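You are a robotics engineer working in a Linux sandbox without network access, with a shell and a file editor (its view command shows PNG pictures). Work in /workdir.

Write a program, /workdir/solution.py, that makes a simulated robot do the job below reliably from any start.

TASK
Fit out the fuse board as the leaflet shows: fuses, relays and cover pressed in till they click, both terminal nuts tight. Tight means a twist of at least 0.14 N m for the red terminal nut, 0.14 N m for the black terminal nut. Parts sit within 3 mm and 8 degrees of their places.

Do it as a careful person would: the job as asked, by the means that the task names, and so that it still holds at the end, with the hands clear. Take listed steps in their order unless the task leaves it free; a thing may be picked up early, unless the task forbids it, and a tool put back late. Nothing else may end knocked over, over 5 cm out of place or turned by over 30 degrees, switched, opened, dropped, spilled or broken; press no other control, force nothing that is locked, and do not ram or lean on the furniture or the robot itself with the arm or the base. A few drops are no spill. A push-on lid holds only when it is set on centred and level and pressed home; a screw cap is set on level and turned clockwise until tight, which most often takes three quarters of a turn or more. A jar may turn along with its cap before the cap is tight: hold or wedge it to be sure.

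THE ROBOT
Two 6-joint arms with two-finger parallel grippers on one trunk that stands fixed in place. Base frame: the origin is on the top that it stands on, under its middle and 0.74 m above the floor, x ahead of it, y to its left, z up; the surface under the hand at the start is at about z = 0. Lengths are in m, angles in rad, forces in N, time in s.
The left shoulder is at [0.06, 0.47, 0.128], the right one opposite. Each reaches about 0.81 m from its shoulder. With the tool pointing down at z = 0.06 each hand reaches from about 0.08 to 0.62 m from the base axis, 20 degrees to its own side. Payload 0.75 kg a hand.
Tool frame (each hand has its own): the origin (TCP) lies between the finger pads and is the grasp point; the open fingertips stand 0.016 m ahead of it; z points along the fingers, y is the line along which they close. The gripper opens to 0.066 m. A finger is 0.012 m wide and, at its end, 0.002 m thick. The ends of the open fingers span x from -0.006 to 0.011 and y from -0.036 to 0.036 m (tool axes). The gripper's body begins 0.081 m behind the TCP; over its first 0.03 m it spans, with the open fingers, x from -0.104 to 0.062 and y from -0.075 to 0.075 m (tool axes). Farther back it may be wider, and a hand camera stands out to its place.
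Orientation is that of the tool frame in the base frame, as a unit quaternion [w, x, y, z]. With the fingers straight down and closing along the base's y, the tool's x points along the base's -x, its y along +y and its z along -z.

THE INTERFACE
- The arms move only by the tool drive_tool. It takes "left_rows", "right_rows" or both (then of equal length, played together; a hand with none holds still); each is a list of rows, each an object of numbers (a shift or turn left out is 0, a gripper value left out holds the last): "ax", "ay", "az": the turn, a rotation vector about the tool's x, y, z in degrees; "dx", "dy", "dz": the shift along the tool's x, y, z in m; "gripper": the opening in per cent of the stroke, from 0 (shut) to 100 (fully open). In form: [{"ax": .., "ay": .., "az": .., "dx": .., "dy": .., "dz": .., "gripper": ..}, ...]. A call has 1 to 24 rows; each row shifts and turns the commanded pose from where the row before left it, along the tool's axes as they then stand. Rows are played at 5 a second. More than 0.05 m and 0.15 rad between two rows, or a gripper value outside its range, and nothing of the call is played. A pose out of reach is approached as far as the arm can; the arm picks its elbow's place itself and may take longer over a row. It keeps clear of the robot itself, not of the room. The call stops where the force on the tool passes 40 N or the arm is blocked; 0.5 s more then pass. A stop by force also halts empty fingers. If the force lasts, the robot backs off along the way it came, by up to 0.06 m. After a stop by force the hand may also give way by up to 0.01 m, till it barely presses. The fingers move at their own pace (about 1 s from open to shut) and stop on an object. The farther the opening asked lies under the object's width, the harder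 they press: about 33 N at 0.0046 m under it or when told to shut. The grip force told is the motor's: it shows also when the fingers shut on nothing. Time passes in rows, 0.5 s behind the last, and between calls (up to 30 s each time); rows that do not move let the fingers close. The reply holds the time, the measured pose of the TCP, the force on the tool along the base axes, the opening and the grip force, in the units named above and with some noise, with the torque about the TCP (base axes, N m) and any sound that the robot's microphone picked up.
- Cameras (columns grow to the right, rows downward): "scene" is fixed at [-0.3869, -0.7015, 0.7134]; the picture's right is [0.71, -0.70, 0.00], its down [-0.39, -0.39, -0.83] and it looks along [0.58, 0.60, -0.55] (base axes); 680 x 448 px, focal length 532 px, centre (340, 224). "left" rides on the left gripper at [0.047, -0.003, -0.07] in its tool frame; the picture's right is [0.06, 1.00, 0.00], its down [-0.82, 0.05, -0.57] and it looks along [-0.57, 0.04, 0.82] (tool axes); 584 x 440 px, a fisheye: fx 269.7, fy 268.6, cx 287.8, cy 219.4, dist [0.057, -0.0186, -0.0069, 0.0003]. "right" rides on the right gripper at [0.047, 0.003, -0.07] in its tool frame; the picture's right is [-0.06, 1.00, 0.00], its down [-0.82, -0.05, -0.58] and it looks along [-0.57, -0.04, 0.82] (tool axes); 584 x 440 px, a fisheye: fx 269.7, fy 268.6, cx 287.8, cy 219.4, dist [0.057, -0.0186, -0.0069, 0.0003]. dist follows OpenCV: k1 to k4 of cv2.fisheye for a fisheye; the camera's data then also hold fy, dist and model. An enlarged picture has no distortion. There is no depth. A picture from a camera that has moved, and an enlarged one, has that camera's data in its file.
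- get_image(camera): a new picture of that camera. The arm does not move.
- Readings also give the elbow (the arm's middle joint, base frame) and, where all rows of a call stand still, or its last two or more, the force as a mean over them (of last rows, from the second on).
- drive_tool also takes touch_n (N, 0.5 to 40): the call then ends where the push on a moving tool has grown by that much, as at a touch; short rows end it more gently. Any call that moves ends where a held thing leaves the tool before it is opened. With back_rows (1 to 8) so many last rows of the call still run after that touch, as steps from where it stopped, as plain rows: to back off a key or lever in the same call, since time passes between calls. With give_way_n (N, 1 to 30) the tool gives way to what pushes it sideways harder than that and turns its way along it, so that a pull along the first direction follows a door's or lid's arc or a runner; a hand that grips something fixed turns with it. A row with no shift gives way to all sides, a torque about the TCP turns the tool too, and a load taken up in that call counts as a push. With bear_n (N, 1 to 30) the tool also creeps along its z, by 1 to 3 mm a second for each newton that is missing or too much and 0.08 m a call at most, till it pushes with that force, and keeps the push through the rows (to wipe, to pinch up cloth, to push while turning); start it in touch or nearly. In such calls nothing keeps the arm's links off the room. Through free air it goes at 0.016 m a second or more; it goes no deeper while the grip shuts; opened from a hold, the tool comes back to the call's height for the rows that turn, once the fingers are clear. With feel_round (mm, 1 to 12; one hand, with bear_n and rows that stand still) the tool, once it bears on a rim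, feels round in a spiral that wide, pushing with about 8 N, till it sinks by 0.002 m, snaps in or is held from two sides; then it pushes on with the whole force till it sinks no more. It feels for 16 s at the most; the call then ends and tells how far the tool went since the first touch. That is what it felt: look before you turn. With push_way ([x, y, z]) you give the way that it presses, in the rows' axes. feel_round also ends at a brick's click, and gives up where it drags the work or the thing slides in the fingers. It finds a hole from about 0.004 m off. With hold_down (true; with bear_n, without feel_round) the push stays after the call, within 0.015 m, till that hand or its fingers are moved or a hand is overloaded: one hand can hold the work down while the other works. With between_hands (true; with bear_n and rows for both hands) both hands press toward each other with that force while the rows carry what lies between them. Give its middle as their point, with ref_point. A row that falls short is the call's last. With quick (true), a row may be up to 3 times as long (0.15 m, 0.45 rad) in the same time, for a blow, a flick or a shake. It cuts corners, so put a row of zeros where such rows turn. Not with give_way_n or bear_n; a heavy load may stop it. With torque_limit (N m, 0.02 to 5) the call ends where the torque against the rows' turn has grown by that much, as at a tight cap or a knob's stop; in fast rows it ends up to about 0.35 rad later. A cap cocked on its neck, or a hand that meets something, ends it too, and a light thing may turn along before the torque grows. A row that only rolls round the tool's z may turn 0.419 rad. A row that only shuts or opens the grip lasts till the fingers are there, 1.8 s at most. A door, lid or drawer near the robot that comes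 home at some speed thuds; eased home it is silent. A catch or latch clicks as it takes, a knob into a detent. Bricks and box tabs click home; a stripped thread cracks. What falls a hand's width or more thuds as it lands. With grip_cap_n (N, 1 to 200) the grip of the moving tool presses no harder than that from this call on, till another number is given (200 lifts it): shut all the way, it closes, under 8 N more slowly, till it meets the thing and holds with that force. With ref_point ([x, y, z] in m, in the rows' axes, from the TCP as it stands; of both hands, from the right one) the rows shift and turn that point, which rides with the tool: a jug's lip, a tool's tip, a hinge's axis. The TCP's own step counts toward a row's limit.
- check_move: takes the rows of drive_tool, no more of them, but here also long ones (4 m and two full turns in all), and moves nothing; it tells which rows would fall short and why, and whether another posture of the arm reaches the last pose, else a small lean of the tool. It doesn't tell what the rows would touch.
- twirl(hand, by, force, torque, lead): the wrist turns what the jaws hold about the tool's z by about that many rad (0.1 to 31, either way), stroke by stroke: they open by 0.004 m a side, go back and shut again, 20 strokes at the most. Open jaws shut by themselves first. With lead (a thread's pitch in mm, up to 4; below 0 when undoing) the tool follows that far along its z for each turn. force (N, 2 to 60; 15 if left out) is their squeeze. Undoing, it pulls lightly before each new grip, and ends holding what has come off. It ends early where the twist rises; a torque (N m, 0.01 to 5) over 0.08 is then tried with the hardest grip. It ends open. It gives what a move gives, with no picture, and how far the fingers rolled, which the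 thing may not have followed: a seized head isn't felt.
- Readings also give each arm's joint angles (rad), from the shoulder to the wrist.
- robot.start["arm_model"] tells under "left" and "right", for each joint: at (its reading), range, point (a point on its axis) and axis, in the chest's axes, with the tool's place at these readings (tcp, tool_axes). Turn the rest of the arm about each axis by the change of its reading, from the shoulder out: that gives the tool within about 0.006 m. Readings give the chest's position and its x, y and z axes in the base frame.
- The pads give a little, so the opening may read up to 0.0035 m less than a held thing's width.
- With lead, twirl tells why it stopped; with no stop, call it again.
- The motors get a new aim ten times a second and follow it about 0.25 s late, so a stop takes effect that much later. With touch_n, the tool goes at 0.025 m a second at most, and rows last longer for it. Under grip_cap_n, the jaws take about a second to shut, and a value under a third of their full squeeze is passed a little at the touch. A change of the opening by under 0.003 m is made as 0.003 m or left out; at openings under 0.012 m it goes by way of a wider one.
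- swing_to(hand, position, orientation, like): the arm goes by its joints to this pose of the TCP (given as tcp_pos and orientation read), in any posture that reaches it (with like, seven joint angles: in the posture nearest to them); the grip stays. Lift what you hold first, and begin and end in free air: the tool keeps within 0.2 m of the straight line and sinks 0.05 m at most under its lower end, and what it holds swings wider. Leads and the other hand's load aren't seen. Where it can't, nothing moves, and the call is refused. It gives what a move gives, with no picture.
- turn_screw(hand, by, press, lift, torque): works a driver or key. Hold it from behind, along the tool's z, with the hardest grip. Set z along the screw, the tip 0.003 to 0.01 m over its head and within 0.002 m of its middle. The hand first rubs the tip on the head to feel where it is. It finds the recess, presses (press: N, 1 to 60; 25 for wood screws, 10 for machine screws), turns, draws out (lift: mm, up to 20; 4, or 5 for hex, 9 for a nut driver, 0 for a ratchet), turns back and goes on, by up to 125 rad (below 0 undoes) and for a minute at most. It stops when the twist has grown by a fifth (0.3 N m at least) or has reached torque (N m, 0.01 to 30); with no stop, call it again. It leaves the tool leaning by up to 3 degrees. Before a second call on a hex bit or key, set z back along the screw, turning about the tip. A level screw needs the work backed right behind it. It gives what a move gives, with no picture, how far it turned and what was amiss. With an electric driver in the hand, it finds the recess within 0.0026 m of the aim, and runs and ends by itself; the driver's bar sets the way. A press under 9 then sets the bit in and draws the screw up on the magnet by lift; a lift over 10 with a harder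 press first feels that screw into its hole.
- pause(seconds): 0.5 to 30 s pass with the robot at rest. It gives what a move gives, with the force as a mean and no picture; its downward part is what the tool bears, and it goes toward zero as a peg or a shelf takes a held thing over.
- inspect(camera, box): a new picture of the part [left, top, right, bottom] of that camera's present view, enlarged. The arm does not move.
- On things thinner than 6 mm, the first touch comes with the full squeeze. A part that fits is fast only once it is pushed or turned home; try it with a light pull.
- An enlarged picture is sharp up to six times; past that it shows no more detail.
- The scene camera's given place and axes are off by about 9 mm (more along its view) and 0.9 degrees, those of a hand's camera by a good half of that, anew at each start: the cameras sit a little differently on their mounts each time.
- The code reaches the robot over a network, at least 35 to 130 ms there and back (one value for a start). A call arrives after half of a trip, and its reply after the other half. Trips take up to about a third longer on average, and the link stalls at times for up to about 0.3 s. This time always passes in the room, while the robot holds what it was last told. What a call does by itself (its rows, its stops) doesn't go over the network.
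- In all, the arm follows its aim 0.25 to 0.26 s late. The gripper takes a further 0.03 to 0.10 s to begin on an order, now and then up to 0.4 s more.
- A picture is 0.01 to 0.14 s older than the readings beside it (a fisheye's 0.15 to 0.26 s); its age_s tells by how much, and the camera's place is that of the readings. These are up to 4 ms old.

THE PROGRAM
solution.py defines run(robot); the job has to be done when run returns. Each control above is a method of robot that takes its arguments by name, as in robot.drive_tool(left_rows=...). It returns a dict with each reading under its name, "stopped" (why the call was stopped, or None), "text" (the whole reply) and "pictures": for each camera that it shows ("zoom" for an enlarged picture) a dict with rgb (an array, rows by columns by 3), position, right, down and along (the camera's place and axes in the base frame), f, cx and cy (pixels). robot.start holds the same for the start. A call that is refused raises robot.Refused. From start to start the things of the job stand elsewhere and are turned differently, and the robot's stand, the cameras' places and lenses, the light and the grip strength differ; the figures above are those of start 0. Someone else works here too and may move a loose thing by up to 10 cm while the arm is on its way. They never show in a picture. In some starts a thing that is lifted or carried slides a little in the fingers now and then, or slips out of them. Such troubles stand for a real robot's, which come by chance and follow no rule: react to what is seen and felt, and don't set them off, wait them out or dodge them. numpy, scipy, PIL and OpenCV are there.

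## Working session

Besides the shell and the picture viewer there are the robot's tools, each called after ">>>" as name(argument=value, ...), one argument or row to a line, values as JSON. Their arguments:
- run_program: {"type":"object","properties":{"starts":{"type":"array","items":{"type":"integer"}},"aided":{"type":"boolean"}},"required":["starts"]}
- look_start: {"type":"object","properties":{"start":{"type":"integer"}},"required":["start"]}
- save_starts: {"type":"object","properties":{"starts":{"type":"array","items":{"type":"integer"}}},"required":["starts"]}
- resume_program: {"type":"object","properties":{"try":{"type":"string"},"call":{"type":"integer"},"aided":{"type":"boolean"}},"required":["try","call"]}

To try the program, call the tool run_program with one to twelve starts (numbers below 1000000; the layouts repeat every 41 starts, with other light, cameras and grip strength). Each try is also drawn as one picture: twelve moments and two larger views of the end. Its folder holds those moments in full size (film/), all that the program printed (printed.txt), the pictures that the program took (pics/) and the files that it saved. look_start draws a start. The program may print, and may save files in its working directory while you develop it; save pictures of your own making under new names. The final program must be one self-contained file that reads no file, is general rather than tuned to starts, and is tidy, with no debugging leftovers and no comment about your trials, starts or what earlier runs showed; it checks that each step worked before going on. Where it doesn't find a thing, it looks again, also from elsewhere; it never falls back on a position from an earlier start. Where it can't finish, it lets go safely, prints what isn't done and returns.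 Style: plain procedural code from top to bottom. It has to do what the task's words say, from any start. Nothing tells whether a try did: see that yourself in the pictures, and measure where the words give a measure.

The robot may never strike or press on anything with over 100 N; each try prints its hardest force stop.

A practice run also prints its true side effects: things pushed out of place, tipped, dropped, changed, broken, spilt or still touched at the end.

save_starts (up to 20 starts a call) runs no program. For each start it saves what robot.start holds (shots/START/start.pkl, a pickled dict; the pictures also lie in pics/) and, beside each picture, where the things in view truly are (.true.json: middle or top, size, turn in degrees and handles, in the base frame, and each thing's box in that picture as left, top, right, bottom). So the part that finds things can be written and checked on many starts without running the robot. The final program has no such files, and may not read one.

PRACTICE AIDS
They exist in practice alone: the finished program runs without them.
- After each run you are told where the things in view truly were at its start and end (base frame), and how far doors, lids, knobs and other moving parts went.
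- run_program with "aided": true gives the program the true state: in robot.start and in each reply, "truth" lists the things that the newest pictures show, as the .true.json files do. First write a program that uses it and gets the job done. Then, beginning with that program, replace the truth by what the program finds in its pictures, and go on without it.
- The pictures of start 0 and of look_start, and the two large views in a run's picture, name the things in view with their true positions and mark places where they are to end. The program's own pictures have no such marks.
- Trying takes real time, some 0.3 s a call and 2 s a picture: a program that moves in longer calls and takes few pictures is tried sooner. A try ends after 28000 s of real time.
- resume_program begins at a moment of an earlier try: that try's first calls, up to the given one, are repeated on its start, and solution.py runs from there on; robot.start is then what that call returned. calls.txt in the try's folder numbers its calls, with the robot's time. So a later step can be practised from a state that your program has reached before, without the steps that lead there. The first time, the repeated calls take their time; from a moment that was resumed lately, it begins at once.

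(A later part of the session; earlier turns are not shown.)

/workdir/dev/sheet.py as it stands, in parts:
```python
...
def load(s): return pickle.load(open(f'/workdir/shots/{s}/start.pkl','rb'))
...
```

View /workdir/view/s1.png

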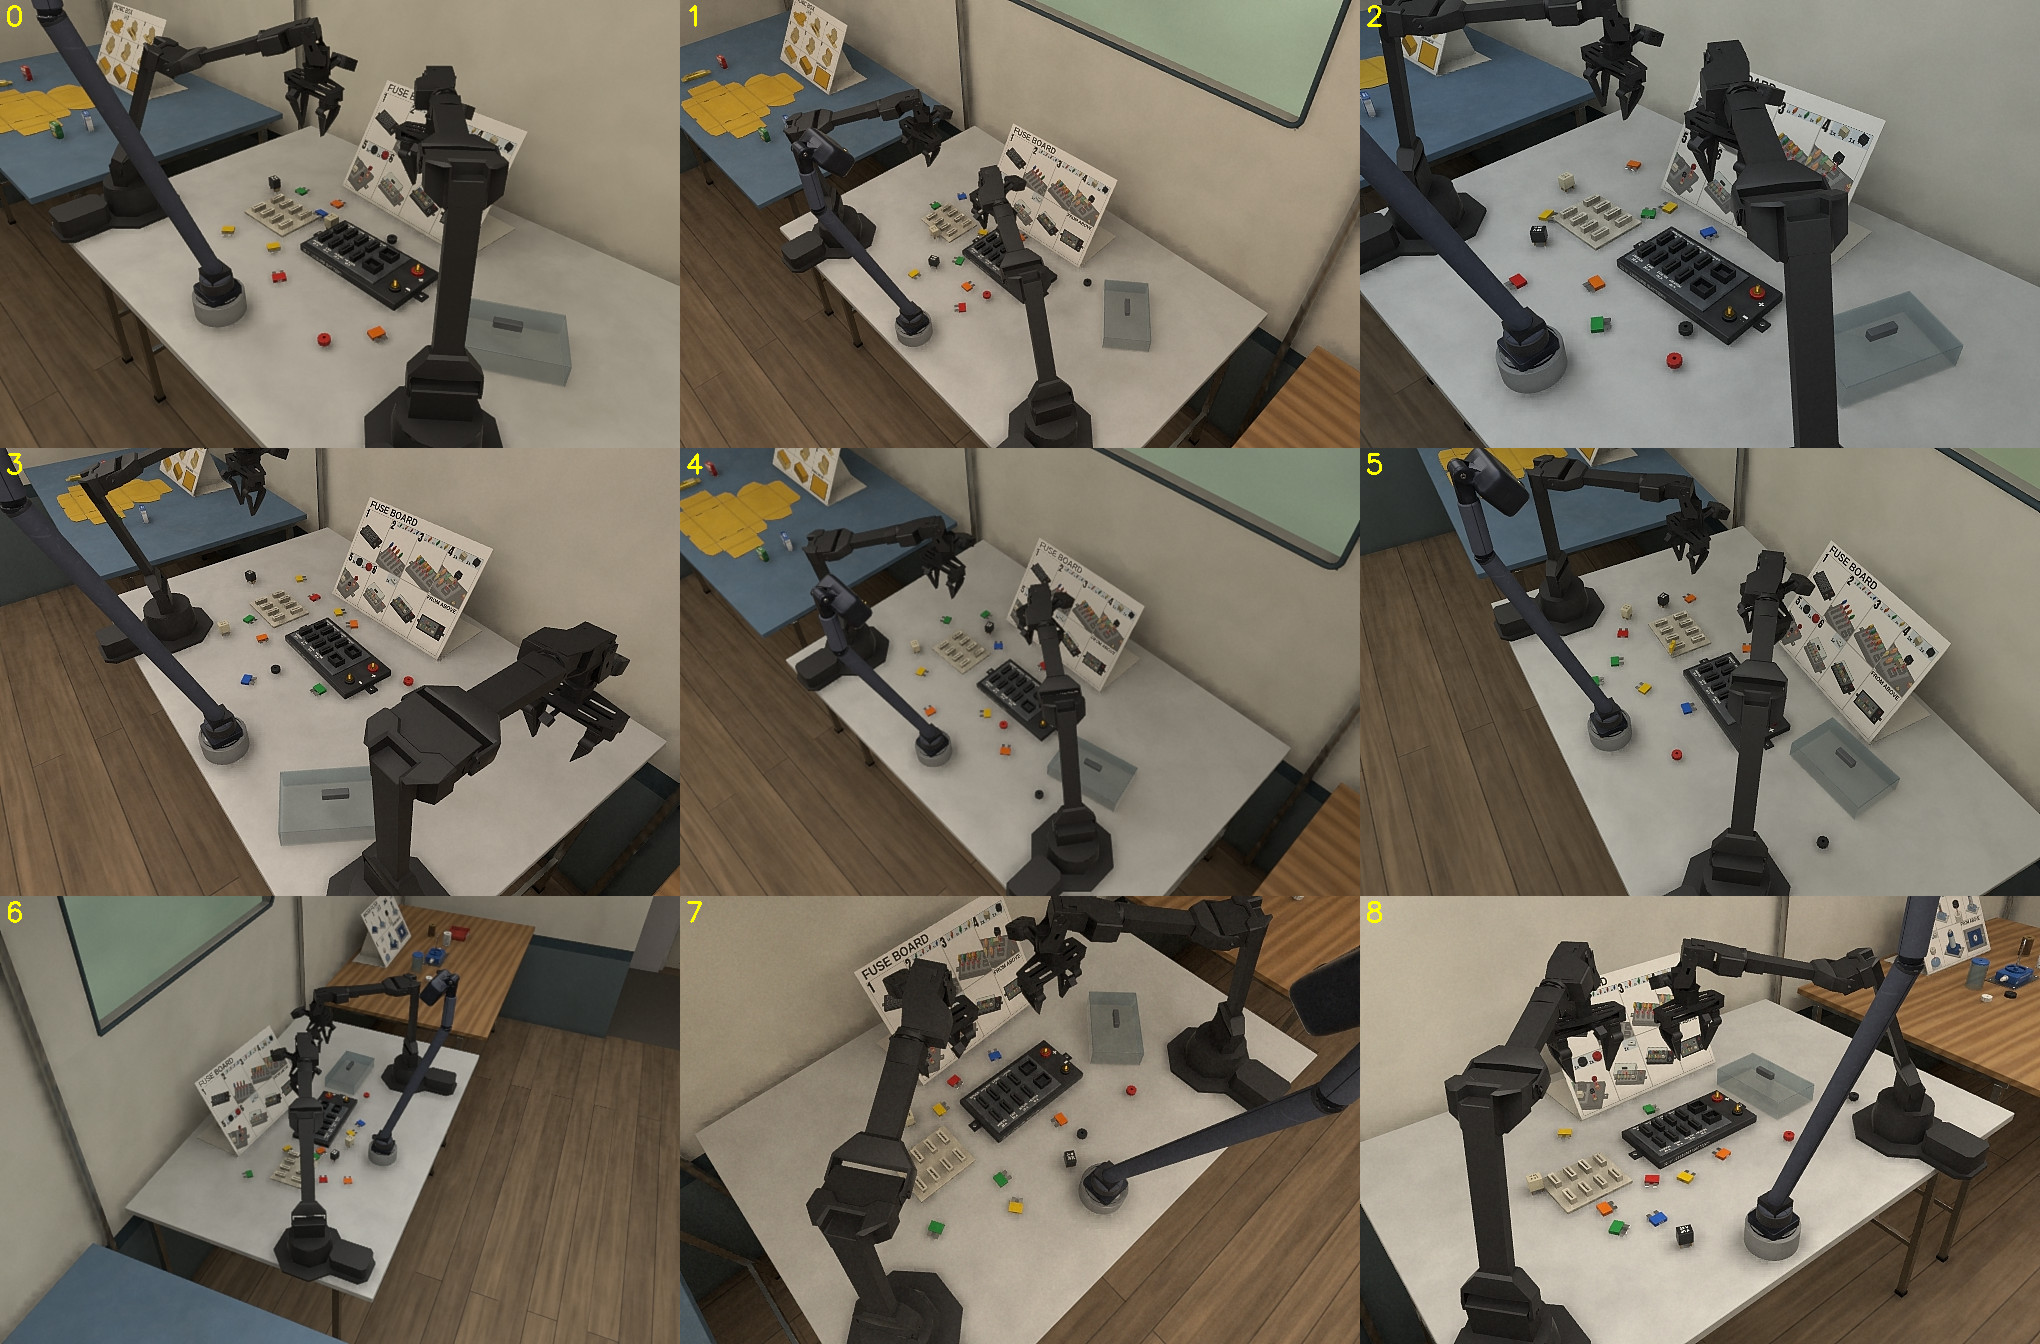

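```bash
cd /workdir; cat > solution.py <<'E'
import numpy as np, cv2, pickle
from scipy.spatial.transform import Rotation as Rot
def Rq(q): return Rot.from_quat([q[1],q[2],q[3],q[0]]).as_matrix()
DOWN=np.diag([-1.,1,-1])
def run(robot):
    st=robot.start
    print(st.get('truth'))
    cmd={h:(np.array(st[h+'_tcp_pos']),Rq(st[h+'_orientation'])) for h in ('left','right')}
    def go(h,p,R):
        p0,R0=cmd[h]; p=np.array(p,float)
        rv=Rot.from_matrix(R0.T@R).as_rotvec()
        n=int(max(1,np.ceil(np.linalg.norm(p-p0)/0.04),np.ceil(np.linalg.norm(rv)/0.14)))
        rows=[];Rc=R0
        for i in range(n):
            d=Rc.T@(p-p0)/n; a=np.degrees(rv/n)
            rows.append(dict(dx=d[0],dy=d[1],dz=d[2],ax=a[0],ay=a[1],az=a[2]))
            Rc=Rc@Rot.from_rotvec(rv/n).as_matrix()
        for i in range(0,n,24):
            r=robot.drive_tool(**{h+'_rows':rows[i:i+24]})
        cmd[h]=(p,R)
        print(r['text'], list(r['pictures'].keys()))
        return r
    Ry=lambda d:Rot.from_euler('y',d,degrees=True).as_matrix()
    go('right',[0.3,-0.35,0.25],DOWN)
    go('left',[0.35,0.0,0.2],Ry(-40)@DOWN)
    r=robot.get_image(camera='left'); print(r['text'])
    r=robot.inspect(camera='left',box=[142,70,442,300]); print(r['text'],{k:v for k,v in r['pictures']['zoom'].items() if k!='rgb'},r['pictures']['zoom']['rgb'].shape)
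    go('left',[0.33,0.0,0.13],Ry(15)@DOWN)
    r=robot.get_image(camera='left')
    r=robot.inspect(camera='left',box=[192,50,392,200])
    go('left',[0.33,0.2,0.1],DOWN)
    r=robot.get_image(camera='left')
    r=robot.get_image(camera='scene')
    r=robot.inspect(camera='scene',box=[330,70,540,260])
    r=robot.inspect(camera='scene',box=[290,210,450,320])
E
```

```text
(no output)
```

>>> run_program(
  starts=[0],
  aided=true,
)

```text
start 0: the program ran to its end; ended at 8 s after 12 calls; force stops 0; side effects: none; picture: runs/004_start0/film.png
truly, at the start (base frame, m): blue fuse middle [0.366, 0.113, 0.008], turned -178.0 degrees; red fuse middle [0.143, -0.002, 0.005], turned -120.0 degrees; orange fuse middle [0.166, -0.263, 0.005], turned -105.0 degrees; yellow fuse middle [0.162, 0.211, 0.005], turned -135.0 degrees; green fuse middle [0.415, 0.232, 0.005], turned 1.0 degrees; yellow fuse middle [0.198, 0.082, 0.005], turned -116.0 degrees; orange fuse middle [0.439, 0.12, 0.005], turned -178.0 degrees; black relay middle [0.369, 0.293, 0.018], turned -99.0 degrees; cream relay middle [0.349, 0.052, 0.018], turned -180.0 degrees; red terminal nut middle [0.084, -0.206, 0.008], turned -155.0 degrees; black terminal nut middle [0.412, -0.084, 0.008], turned 159.0 degrees; fuse cover middle [0.309, -0.437, 0.033], turned -60.0 degrees; leaflet middle [0.59, -0.038, 0.133], turned -95.0 degrees
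truly, at the end (base frame, m): blue fuse middle [0.366, 0.113, 0.008], turned -178.0 degrees; red fuse middle [0.143, -0.002, 0.005], turned -120.0 degrees; orange fuse middle [0.166, -0.263, 0.005], turned -105.0 degrees; yellow fuse middle [0.162, 0.211, 0.005], turned -135.0 degrees; green fuse middle [0.415, 0.232, 0.005], turned 1.0 degrees; yellow fuse middle [0.198, 0.082, 0.005], turned -116.0 degrees; orange fuse middle [0.439, 0.12, 0.005], turned -178.0 degrees; black relay middle [0.369, 0.293, 0.018], turned -99.0 degrees; cream relay middle [0.349, 0.052, 0.018], turned -180.0 degrees; red terminal nut middle [0.084, -0.206, 0.008], turned -155.0 degrees; black terminal nut middle [0.412, -0.084, 0.008], turned 159.0 degrees; fuse cover middle [0.309, -0.437, 0.033], turned -60.0 degrees; leaflet middle [0.59, -0.038, 0.133], turned -95.0 degrees
: [1.239, 0.497, 0.0, 1.093, -0.667, 1.34, 1.328]
left_elbow: [0.124, 0.2851, 0.3629]
right_tcp_pos: [0.3013, -0.3473, 0.2492]
right_orientation: [0.001, 0.003, 1.0, 0.002]
right_wrist_force: [5.2, 3.0, 1.1]
right_wrist_torque: [0.15, -0.17, 0.01]
right_grip_width: 0.0659
right_gripper_force: 0.0
right_joint angles: [0.469, -0.291, 0.0, 1.808, 0.002, 1.623, 0.473]
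right_elbow: [0.0342, -0.4832, 0.4319]
left joints allow a turn about the tool's z of: [4.363, -1.571]
chest position: [-0.0002, 0.0001, 0.1279]
chest axes: [[1.0, 0.0, 0.0], [0.0, 1.0, 0.0], [0.0, 0.0, 1.0]] []
taken
1.59 times; it has an f, cx and cy of its own {'position': array([ 0.2675, -0.002 ,  0.2266]), 'right': array([-0.0458,  0.9979, -0.0457]), 'down': array([0.2576, 0.056 , 0.9647]), 'along': array([ 0.9652,  0.0324, -0.2596]), 'f': 428.4, 'cx': 281.7, 'cy': 365.7, 'age_s': 0.174} (584, 584, 3)
t: 5.4
left_tcp_pos: [0.3317, 0.0022, 0.131]
left_orientation: [-0.125, -0.001, 0.992, 0.003]
left_wrist_force: [-8.0, 10.9, -2.6]
left_wrist_torque: [-0.08, -0.14, 0.04]
left_grip_width: 0.0659
left_gripper_force: 0.1
left_joint angles: [0.97, 0.927, 0.0, 0.429, 0.218, 1.927, 1.035]
left_elbow: [0.2161, 0.2431, 0.2611]
right_tcp_pos: [0.3011, -0.3475, 0.2491]
right_orientation: [0.001, 0.003, 1.0, 0.001]
right_wrist_force: [4.1, 2.7, 1.1]
right_wrist_torque: [0.09, -0.16, -0.02]
right_grip_width: 0.0659
right_gripper_force: 0.0
right_joint angles: [0.469, -0.293, 0.0, 1.808, 0.002, 1.623, 0.473]
right_elbow: [0.0342, -0.4832, 0.4319]
left joints allow a turn about the tool's z of: [4.014, -1.92]
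chest position: [-0.0002, 0.0001, 0.1279]
chest axes: [[1.0, 0.0, 0.0], [0.0, 1.0, 0.0], [0.0, 0.0, 1.0]] []
t: 7.4
left_tcp_pos: [0.3284, 0.1984, 0.0976]
left_orientation: [-0.008, -0.002, 1.0, 0.003]
left_wrist_force: [5.8, -6.1, 0.0]
left_wrist_torque: [0.09, 0.22, 0.03]
left_grip_width: 0.0659
left_gripper_force: 0.0
left_joint angles: [0.787, 0.168, 0.0, 1.803, 0.009, 1.187, 0.787]
left_elbow: [0.1372, 0.393, 0.4141]
right_tcp_pos: [0.3009, -0.3477, 0.249]
right_orientation: [0.001, 0.003, 1.0, 0.001]
right_wrist_force: [3.3, 1.9, 1.6]
right_wrist_torque: [0.07, -0.1, 0.01]
right_grip_width: 0.0659
right_gripper_force: 0.1
right_joint angles: [0.469, -0.293, 0.0, 1.81, 0.002, 1.623, 0.473]
right_elbow: [0.0342, -0.4832, 0.4319]
left joints allow a turn about the tool's z of: [3.84, -2.269]
chest position: [-0.0002, 0.0001, 0.1279]
chest axes: [[1.0, 0.0, 0.0], [0.0, 1.0, 0.0], [0.0, 0.0, 1.0]] []
```

```bash
cd /workdir; ls -R runs/004_start0; cat runs/004_start0/calls.txt; head -c 1500 runs/004_start0/printed.txt
```

```text
runs/004_start0:
calls.txt
film
film.png
pics
printed.txt
solution.py

runs/004_start0/film:
00_0s.png
01_0s.png
02_5s.png
03_5s.png
04_5s.png
05_5s.png
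06_7s.png
07_7s.png
08_7s.png
09_7s.png
10_8s.png
11_8s.png

runs/004_start0/pics:
000_left.json
000_left.png
000_right.json
000_right.png
000_scene.json
000_scene.png
003_left.json
003_left.png
004_zoom.json
004_zoom.png
007_left.json
007_left.png
008_zoom.json
008_zoom.png
010_left.json
010_left.png
011_scene.json
011_scene.png
012_zoom.json
012_zoom.png
013_zoom.json
013_zoom.png
1 1.6 s drive_tool
2 3.3 s drive_tool
3 3.4 s get_image
4 3.5 s inspect
5 5.4 s drive_tool
6 5.5 s get_image
7 5.5 s inspect
8 7.4 s drive_tool
9 7.4 s get_image
10 7.5 s get_image
11 7.5 s inspect
12 7.6 s inspect
[{'name': 'blue fuse', 'centre': [0.366, 0.113, 0.008], 'size': [0.009, 0.029, 0.034], 'yaw': -178.0, 'tilt': 101, 'foot_top_z': [0.0, 0.015]}, {'name': 'red fuse', 'centre': [0.143, -0.002, 0.005], 'size': [0.009, 0.029, 0.034], 'yaw': -120.0, 'tilt': 90, 'foot_top_z': [0.0, 0.009]}, {'name': 'orange fuse', 'centre': [0.166, -0.263, 0.005], 'size': [0.009, 0.029, 0.034], 'yaw': -105.0, 'tilt': 90, 'foot_top_z': [0.0, 0.009]}, {'name': 'yellow fuse', 'centre': [0.162, 0.211, 0.005], 'size': [0.009, 0.029, 0.034], 'yaw': -135.0, 'tilt': 90, 'foot_top_z': [0.0, 0.009]}, {'name': 'green fuse', 'centre': [0.415, 0.232, 0.005], 'size': [0.009, 0.029, 0.034], 'yaw': 1.0, 'tilt': 90, 'foot_top_z': [0.0, 0.009]}, {'name': 'yellow fuse', 'centre': [0.198, 0.082, 0.005], 'size': [0.009, 0.029, 0.034], 'yaw': -116.0, 'tilt': 90, 'foot_top_z': [0.0, 0.009]}, {'name': 'orange fuse', 'centre': [0.439, 0.12, 0.005], 'size': [0.009, 0.029, 0.034], 'yaw': -178.0, 'tilt': 90, 'foot_top_z': [0.0, 0.009]}, {'name': 'black relay', 'centre': [0.369, 0.293, 0.018], 'size': [0.028, 0.022, 0.036], 'yaw': -99.0, 'tilt': 0, 'foot_top_z': [0.0, 0.036]}, {'name': 'cream relay', 'centre': [0.349, 0.052, 0.018],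 'size': [0.028, 0.022, 0.036], 'yaw': -180.0, 'tilt': 0, 'foot_top_z': [0.0, 0.036]}, {'name': 'red terminal nut', 'centre': [0.084, -0.206, 0.008], 'size': [0.024, 0.024, 0.016], 'yaw': -155.0, 'tilt': 0, 'foot_top_z': [0.0, 0.016]}, {'name': 'black terminal nut', 'centre': [0.412, -0.084, 0.008],
```

View /workdir/runs/004_start0/film.png

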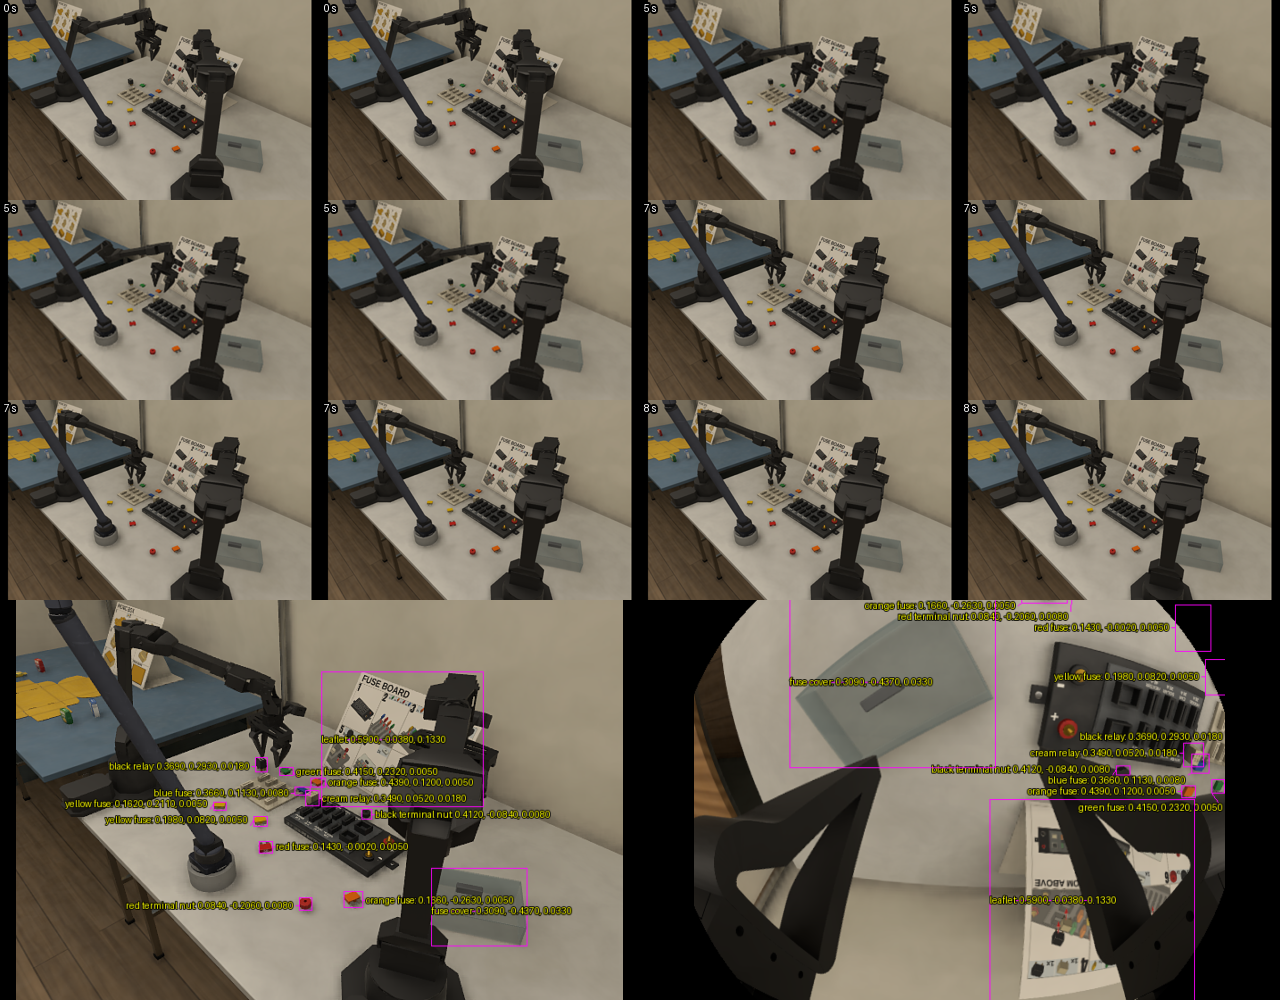

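```bash
cd /workdir; cat > dev/mont.py <<'E'
import sys, cv2, numpy as np
# mont.py out cols scale files...
out,cols,sc=sys.argv[1],int(sys.argv[2]),float(sys.argv[3])
ims=[]
for f in sys.argv[4:]:
    rot=f.endswith('@r'); f=f.replace('@r','')
    im=cv2.imread(f)
    if rot: im=im[::-1,::-1].copy()
    im=cv2.resize(im,None,fx=sc,fy=sc,interpolation=cv2.INTER_CUBIC if sc>1 else cv2.INTER_AREA)
    cv2.putText(im,f.split('/')[-1][:-4],(3,14),0,0.5,(0,255,255),1)
    ims.append(im)
H=max(i.shape[0] for i in ims);W=max(i.shape[1] for i in ims)
ims=[cv2.copyMakeBorder(i,0,H-i.shape[0],0,W-i.shape[1],cv2.BORDER_CONSTANT) for i in ims]
while len(ims)%cols: ims.append(np.zeros_like(ims[0]))
cv2.imwrite(out,np.vstack([np.hstack(ims[i:i+cols]) for i in range(0,len(ims),cols)]))
E
P=runs/004_start0/pics; python3 dev/mont.py view/a.png 3 1 $P/003_left.png@r $P/004_zoom.png@r $P/007_left.png@r $P/008_zoom.png@r $P/010_left.png@r $P/013_zoom.png
```

```text
(no output)
```

View /workdir/view/a.png

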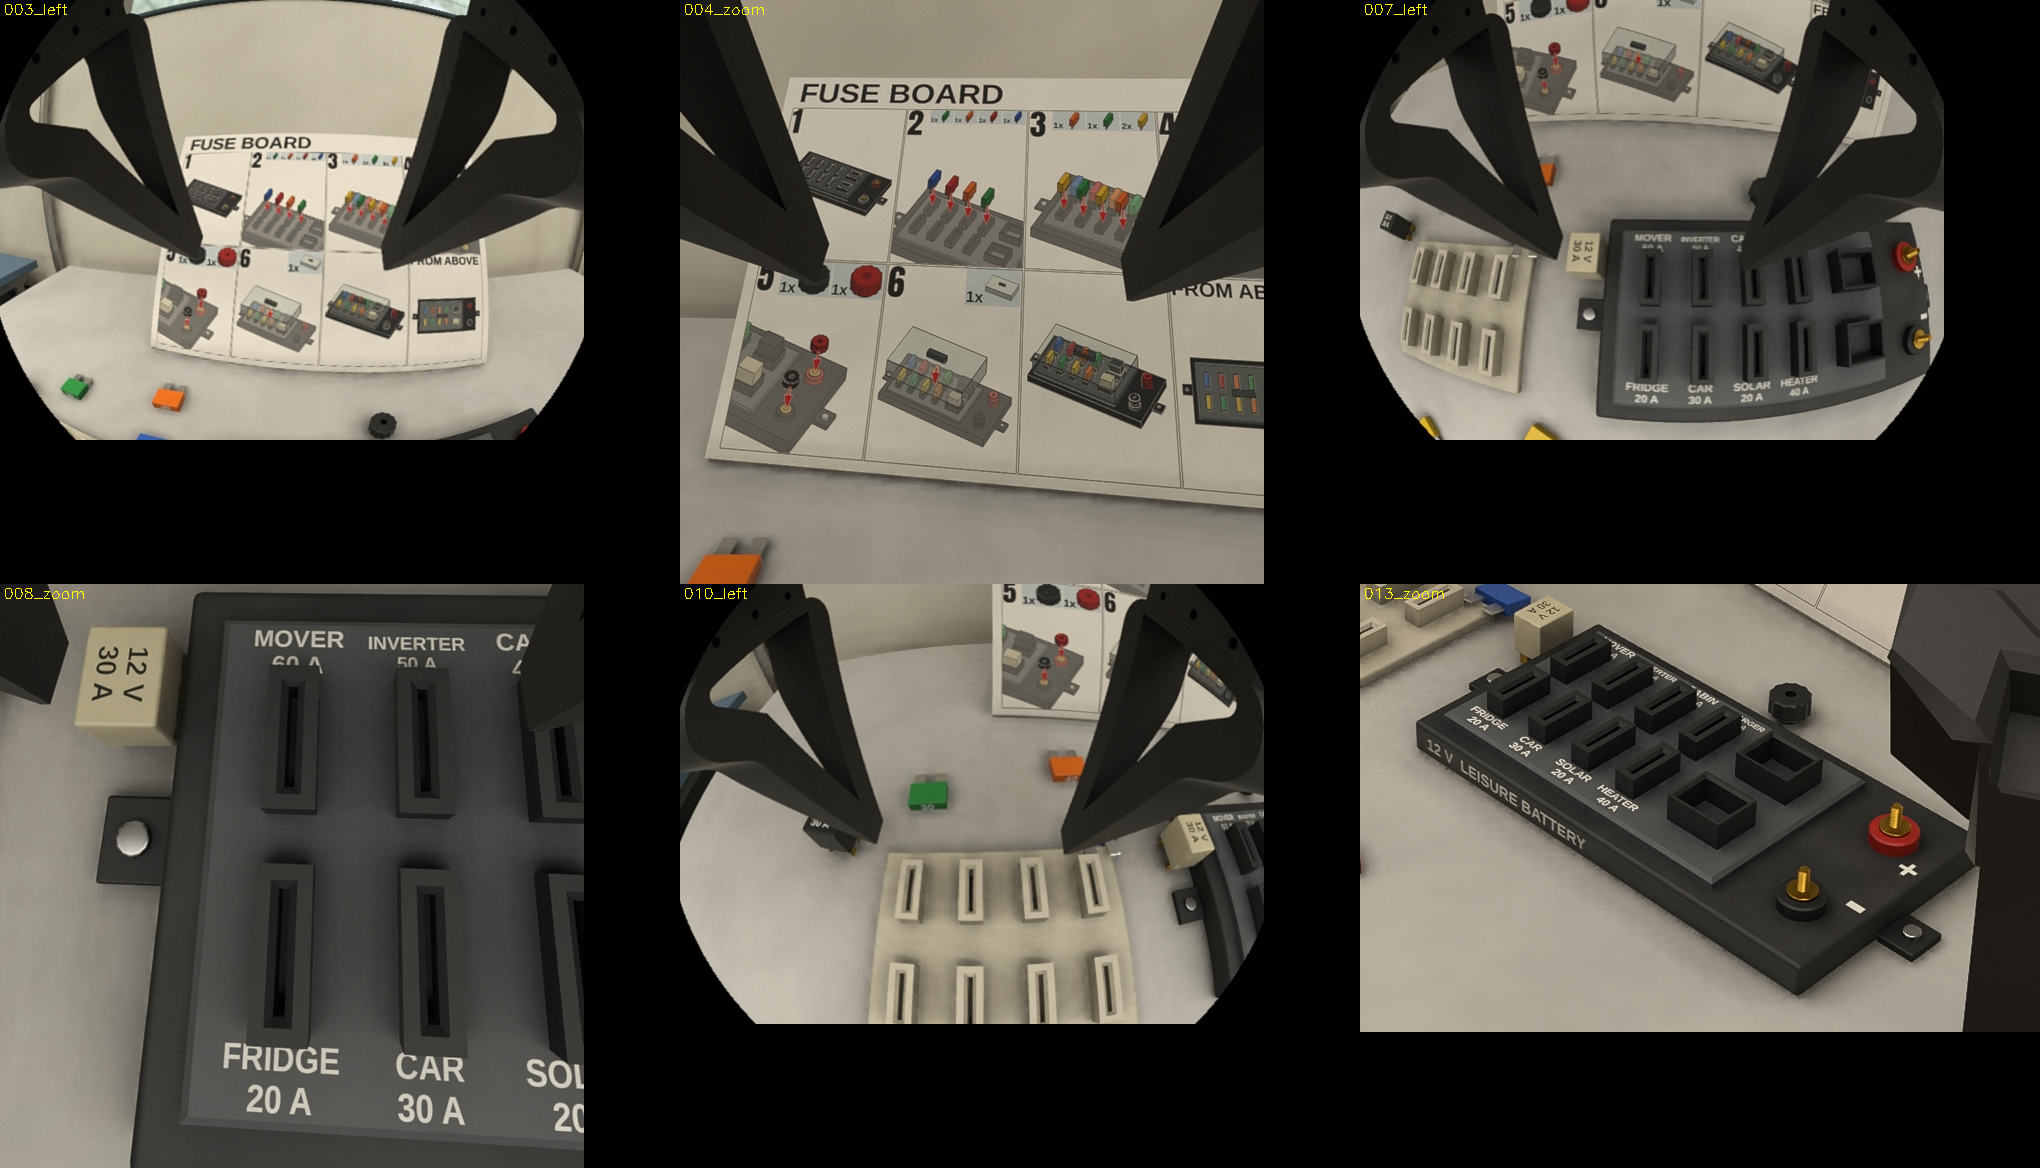

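```bash
cd /workdir; cat > dev/truth.py <<'E'
import json
def things(s):
    seen=[]
    for c in ['scene','left','right']:
        for t in json.load(open(f'/workdir/shots/{s}/pics/000_{c}.true.json'))['things']:
            if not any(u['centre']==t['centre'] for u in seen): seen.append(t)
    return seen
E
python3 - <<'E'
import sys; sys.path.insert(0,'/workdir/dev')
from truth import things
import numpy as np
F=[];Rl=[];N=[];C=[];L=[]
for s in range(40):
    th=things(s)
    odd=[t for t in th if ('fuse' in t['name'] and 'cover' not in t['name'] and (t['tilt']!=90 or t['centre'][2]>0.006)) or (('relay' in t['name'] or 'nut' in t['name'] or 'cover' in t['name']) and (t['tilt']!=0 or t['foot_top_z'][0]>0.001))]
    sm=[t for t in th if t['name'] not in('leaflet','fuse cover')]
    P=np.array([t['centre'][:2] for t in sm]); D=np.linalg.norm(P[:,None]-P[None],axis=2)+np.eye(len(P))
    print(s,len(th),'mind %.3f'%D.min(),[(t['name'],t['centre'],t['tilt'],t['foot_top_z']) for t in odd])
    for t in th:
        n=t['name']; (C if 'cover' in n else F if 'fuse' in n else Rl if 'relay' in n else N if 'nut' in n else L).append(t['centre'][:2]+[t['yaw']])
for n,a in zip('F R N C L'.split(),[F,Rl,N,C,L]): print(n,np.min(a,0),np.max(a,0))
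print({tuple(t['size']) for s in range(40) for t in things(s)})
E
cat > dev/lib0.py <<'E'
import numpy as np, cv2, pickle
from scipy.spatial.transform import Rotation as Rot
def Rq(q): return Rot.from_quat([q[1],q[2],q[3],q[0]]).as_matrix()
DOWN=np.diag([-1.,1,-1])
def Rx(d): return Rot.from_euler('x',d,degrees=True).as_matrix()
def Ry(d): return Rot.from_euler('y',d,degrees=True).as_matrix()
def Rz(d): return Rot.from_euler('z',d,degrees=True).as_matrix()
class B:
    def __init__(s,robot):
        s.robot=robot; st=robot.start; s.last=st; s.log=[]
        s.cmd={h:(np.array(st[h+'_tcp_pos']),Rq(st[h+'_orientation'])) for h in ('left','right')}
    def go(s,h,p,R,grip=None,step=0.04,**kw):
        p0,R0=s.cmd[h]; p=np.array(p,float)
        rv=Rot.from_matrix(R0.T@R).as_rotvec()
        n=int(max(1,np.ceil(np.linalg.norm(p-p0)/step),np.ceil(np.linalg.norm(rv)/0.14)))
        rows=[];Rc=R0
        for i in range(n):
            d=Rc.T@(p-p0)/n; a=np.degrees(rv/n)
            rows.append(dict(dx=d[0],dy=d[1],dz=d[2],ax=a[0],ay=a[1],az=a[2]))
            if grip is not None: rows[-1]['gripper']=grip
            Rc=Rc@Rot.from_rotvec(rv/n).as_matrix()
        for i in range(0,n,24):
            r=s.robot.drive_tool(**{h+'_rows':rows[i:i+24]},**kw)
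        s.cmd[h]=(p,R); s.last=r
        e=np.array(r[h+'_tcp_pos'])-p; er=np.degrees(Rot.from_matrix(Rq(r[h+'_orientation'])@R.T).as_rotvec())
        print(h,p.round(4),'err',(e*1000).round(1),er.round(1),'q',r[h+'_joint angles'],'F',r[h+'_wrist_force'],'w',r[h+'_grip_width'],r['stopped'])
        return r
    def pic(s,cam,box=None,tag=''):
        r=s.robot.get_image(camera=cam) if box is None else s.robot.inspect(camera=cam,box=box)
        p=r['pictures'][cam if box is None else 'zoom']
        s.log.append(dict(cam=cam,box=box,pic=p,tag=tag,state={k:v for k,v in s.last.items() if k not in('pictures',)},reply={k:v for k,v in r.items() if k!='pictures'}))
        return p
    def save(s,name): pickle.dump(s.log,open(name,'wb'))
E
cat > solution.py <<'E'
import sys,os; sys.path.insert(0,'/workdir/dev')
from lib0 import *
def run(robot):
    print(os.getcwd())
    b=B(robot)
    b.go('left',[0.3,0.25,0.2],DOWN)
    b.go('right',[0.3,-0.2,0.2],Rz(-90)@DOWN)
    for y in (-0.16,-0.08,0.0):
        b.go('right',[0.28,y,0.10],Rz(-90)@Ry(35)@DOWN)
        b.pic('right'); b.pic('right',[188,20,388,220]); b.pic('right',[108,0,468,260])
    b.go('right',[0.3,-0.35,0.25],DOWN)
    b.go('left',[0.38,-0.08,0.17],Ry(-25)@DOWN)
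    b.pic('left')
    for box in ([150,70,250,170],[230,70,330,170],[130,150,250,270],[220,150,340,270]): b.pic('left',box)
    b.go('left',[0.3,0.25,0.2],DOWN)
    for box in ([295,215,375,275],[365,250,445,315],[240,185,330,240],[460,295,580,390]): b.pic('scene',box)
    print(b.log[-1]['reply'].keys())
    b.save('geo0.pkl')
E
```

```text
0 13 mind 0.063 [('blue fuse', [0.366, 0.113, 0.008], 101, [0.0, 0.015])]
1 14 mind 0.068 []
2 14 mind 0.043 [('yellow fuse', [0.24, 0.312, 0.007], 100, [0.0, 0.015])]
3 13 mind 0.070 []
4 14 mind 0.067 []
5 14 mind 0.069 [('yellow fuse', [0.248, 0.166, 0.026], 0, [0.009, 0.043])]
6 13 mind 0.034 [('green fuse', [0.208, 0.1, 0.013], 90, [0.008, 0.017]), ('yellow fuse', [0.315, 0.105, 0.007], 100, [0.0, 0.015])]
7 14 mind 0.065 [('orange fuse', [0.297, 0.314, 0.008], 101, [0.0, 0.015])]
8 14 mind 0.063 []
9 14 mind 0.059 [('orange fuse', [0.349, 0.106, 0.013], 90, [0.008, 0.017])]
10 14 mind 0.080 []
11 14 mind 0.076 []
12 14 mind 0.073 [('blue fuse', [0.412, 0.199, 0.008], 101, [0.0, 0.015]), ('green fuse', [0.279, 0.286, 0.009], 84, [-0.001, 0.019])]
13 14 mind 0.062 []
14 14 mind 0.050 [('blue fuse', [0.373, 0.161, 0.01], 108, [0.0, 0.019]), ('green fuse', [0.374, 0.284, 0.021], 51, [0.004, 0.037])]
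15 14 mind 0.071 [('green fuse', [0.333, 0.143, 0.009], 77, [-0.003, 0.02])]
16 14 mind 0.064 [('orange fuse', [0.356, 0.196, 0.007], 100, [0.0, 0.015])]
17 14 mind 0.074 [('red fuse', [0.371, 0.226, 0.009], 90, [0.0, 0.018]), ('green fuse', [0.34, 0.121, 0.005], 76, [-0.003, 0.014])]
18 13 mind 0.075 []
19 14 mind 0.061 []
20 14 mind 0.062 []
21 14 mind 0.074 []
22 14 mind 0.056 [('green fuse', [0.227, 0.242, 0.009], 81, [-0.002, 0.019])]
23 14 mind 0.045 [('blue fuse', [0.244, 0.192, 0.009], 85, [-0.001, 0.019]), ('orange fuse', [0.316, 0.263, 0.008], 101, [0.0, 0.015]), ('green fuse', [0.248, 0.308, 0.02], 86, [0.007, 0.033])]
24 14 mind 0.064 []
25 14 mind 0.053 []
26 14 mind 0.066 [('yellow fuse', [0.412, 0.205, 0.012], 108, [0.0, 0.024])]
27 14 mind 0.057 [('orange fuse', [0.304, 0.36, 0.011], 105, [0.0, 0.022])]
28 14 mind 0.060 [('green fuse', [0.424, 0.279, 0.009], 82, [-0.002, 0.019])]
29 14 mind 0.057 [('red fuse', [0.242, 0.263, 0.02], 71, [0.004, 0.035]), ('green fuse', [0.326, 0.178, 0.008], 84, [-0.001, 0.018]), ('yellow fuse', [0.158, 0.285, 0.015], 90, [0.0, 0.029])]
30 14 mind 0.070 [('green fuse', [0.299, 0.148, 0.008], 101, [0.0, 0.015])]
31 13 mind 0.065 [('red fuse', [0.376, 0.164, 0.009], 98, [0.0, 0.018]), ('green fuse', [0.425, 0.298, 0.008], 82, [-0.002, 0.018]), ('yellow fuse', [0.404, 0.36, 0.011], 99, [0.0, 0.022])]
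32 14 mind 0.054 [('red fuse', [0.328, 0.136, 0.017], 180, [0.0, 0.034])]
33 14 mind 0.056 []
34 14 mind 0.055 []
35 14 mind 0.057 [('orange fuse', [0.335, 0.361, 0.011], 103, [0.0, 0.022])]
36 14 mind 0.059 [('red fuse', [0.269, 0.251, 0.025], 3, [0.008, 0.042])]
37 14 mind 0.052 [('green fuse', [0.382, 0.313, 0.02], 49, [0.005, 0.034])]
38 14 mind 0.059 []
39 14 mind 0.063 [('yellow fuse', [0.377, 0.1, 0.008], 102, [0.0, 0.016])]
F [-5.00e-03 -2.63e-01 -1.80e+02] [  0.581   0.562 180.   ]
R [ 7.60e-02 -1.53e-01 -1.80e+02] [  0.515   0.566 180.   ]
N [-4.20e-02 -4.92e-01 -1.79e+02] [4.81e-01 1.43e-01 1.77e+02]
C [ 1.03e-01 -4.41e-01 -1.78e+02] [  0.53   -0.186 155.   ]
L [  0.518  -0.165 -98.   ] [  0.665   0.123 -78.   ]
{(0.009, 0.029, 0.034), (0.024, 0.024, 0.016), (0.028, 0.022, 0.036), (0.42, 0.193, 0.265), (0.207, 0.127, 0.065)}
```

>>> run_program(
  starts=[0],
)

```text
start 0: the program ran to its end; ended at 18 s after 26 calls; force stops 0; side effects: none; picture: runs/005_start0/film.png
truly, at the start (base frame, m): blue fuse middle [0.366, 0.113, 0.008], turned -178.0 degrees; red fuse middle [0.143, -0.002, 0.005], turned -120.0 degrees; orange fuse middle [0.166, -0.263, 0.005], turned -105.0 degrees; yellow fuse middle [0.162, 0.211, 0.005], turned -135.0 degrees; green fuse middle [0.415, 0.232, 0.005], turned 1.0 degrees; yellow fuse middle [0.198, 0.082, 0.005], turned -116.0 degrees; orange fuse middle [0.439, 0.12, 0.005], turned -178.0 degrees; black relay middle [0.369, 0.293, 0.018], turned -99.0 degrees; cream relay middle [0.349, 0.052, 0.018], turned -180.0 degrees; red terminal nut middle [0.084, -0.206, 0.008], turned -155.0 degrees; black terminal nut middle [0.412, -0.084, 0.008], turned 159.0 degrees; fuse cover middle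 [0.309, -0.437, 0.033], turned -60.0 degrees; leaflet middle [0.59, -0.038, 0.133], turned -95.0 degrees
truly, at the end (base frame, m): blue fuse middle [0.366, 0.113, 0.008], turned -178.0 degrees; red fuse middle [0.143, -0.002, 0.005], turned -120.0 degrees; orange fuse middle [0.166, -0.263, 0.005], turned -105.0 degrees; yellow fuse middle [0.162, 0.211, 0.005], turned -135.0 degrees; green fuse middle [0.415, 0.232, 0.005], turned 1.0 degrees; yellow fuse middle [0.198, 0.082, 0.005], turned -116.0 degrees; orange fuse middle [0.439, 0.12, 0.005], turned -178.0 degrees; black relay middle [0.369, 0.293, 0.018], turned -99.0 degrees; cream relay middle [0.349, 0.052, 0.018], turned -180.0 degrees; red terminal nut middle [0.084, -0.206, 0.008], turned -155.0 degrees; black terminal nut middle [0.412, -0.084, 0.008], turned 159.0 degrees; fuse cover middle [0.309, -0.437, 0.033], turned -60.0 degrees
/workdir/runs/005_start0
left [0.3  0.25 0.2 ] err [-0.3 -1.3 -0.3] [0.3 0.5 0.3] q [0.745, -0.098, 0.0, 1.778, 0.002, 1.471, 0.749] F [4.0, -4.8, 1.4] w 0.0659 None
right [ 0.3 -0.2  0.2] err [ 1.3  0.4 -3. ] [-0.4  0.1 -0. ] q [0.843, 0.019, 0.0, 1.653, -0.003, 1.477, 2.414] F [5.8, 6.0, 2.3] w 0.0659 None
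right [ 0.28 -0.16  0.1 ] err [1.3 0.2 3.9] [ 0.2 -0.9  0.6] q [0.726, -0.056, 0.0, 2.204, 0.733, 0.689, 1.773] F [-0.6, 0.0, 3.1] w 0.0659 None
right [ 0.28 -0.08  0.1 ] err [ 0.8 -2.4  0.2] [-0.1 -0.2  0. ] q [0.892, 0.117, 0.0, 1.995, 0.651, 0.635, 2.004] F [-3.0, -5.0, 0.7] w 0.0659 None
right [0.28 0.   0.1 ] err [-1.8 -2.7 -0.7] [-0.  -0.4 -0. ] q [1.019, 0.3, 0.0, 1.733, 0.52, 0.634, 2.241] F [-4.1, -5.9, -0.3] w 0.0659 None
right [ 0.3  -0.35  0.25] err [ 2.   0.1 -0.8] [ 0.6  0.1 -0.2] q [0.454, -0.295, 0.0, 1.81, 0.009, 1.623, 0.457] F [5.3, 2.2, 1.6] w 0.0659 None
left [ 0.38 -0.08  0.17] err [-10.5  40.1   2.4] [-0.1  2.7  0.1] q [1.14, 0.96, 0.0, 0.251, -0.356, 1.749, 1.047] F [-3.4, 5.0, 0.5] w 0.0659 None
left [0.3  0.25 0.2 ] err [-12.2  35.4   5. ] [-0.5  2.4  0.1] q [0.658, -0.195, 0.0, 1.864, 0.033, 1.501, 0.656] F [4.9, -2.9, 0.9] w 0.0659 None
dict_keys(['stopped', 'text', '4.72 times; it has an f, cx and cy of its own'])
```

```bash
cd /workdir; P=runs/005_start0/pics; ls $P/*.png | xargs -n1 basename | tr '\n' ' '; python3 dev/mont.py view/a.png 3 1 $(ls $P/*.png | sed -n '4,12p')
```

```text
000_left.png 000_right.png 000_scene.png 005_right.png 006_zoom.png 007_zoom.png 009_right.png 010_zoom.png 011_zoom.png 013_right.png 014_zoom.png 015_zoom.png 019_left.png 020_zoom.png 021_zoom.png 022_zoom.png 023_zoom.png 026_zoom.png 027_zoom.png 028_zoom.png 029_zoom.png 
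```

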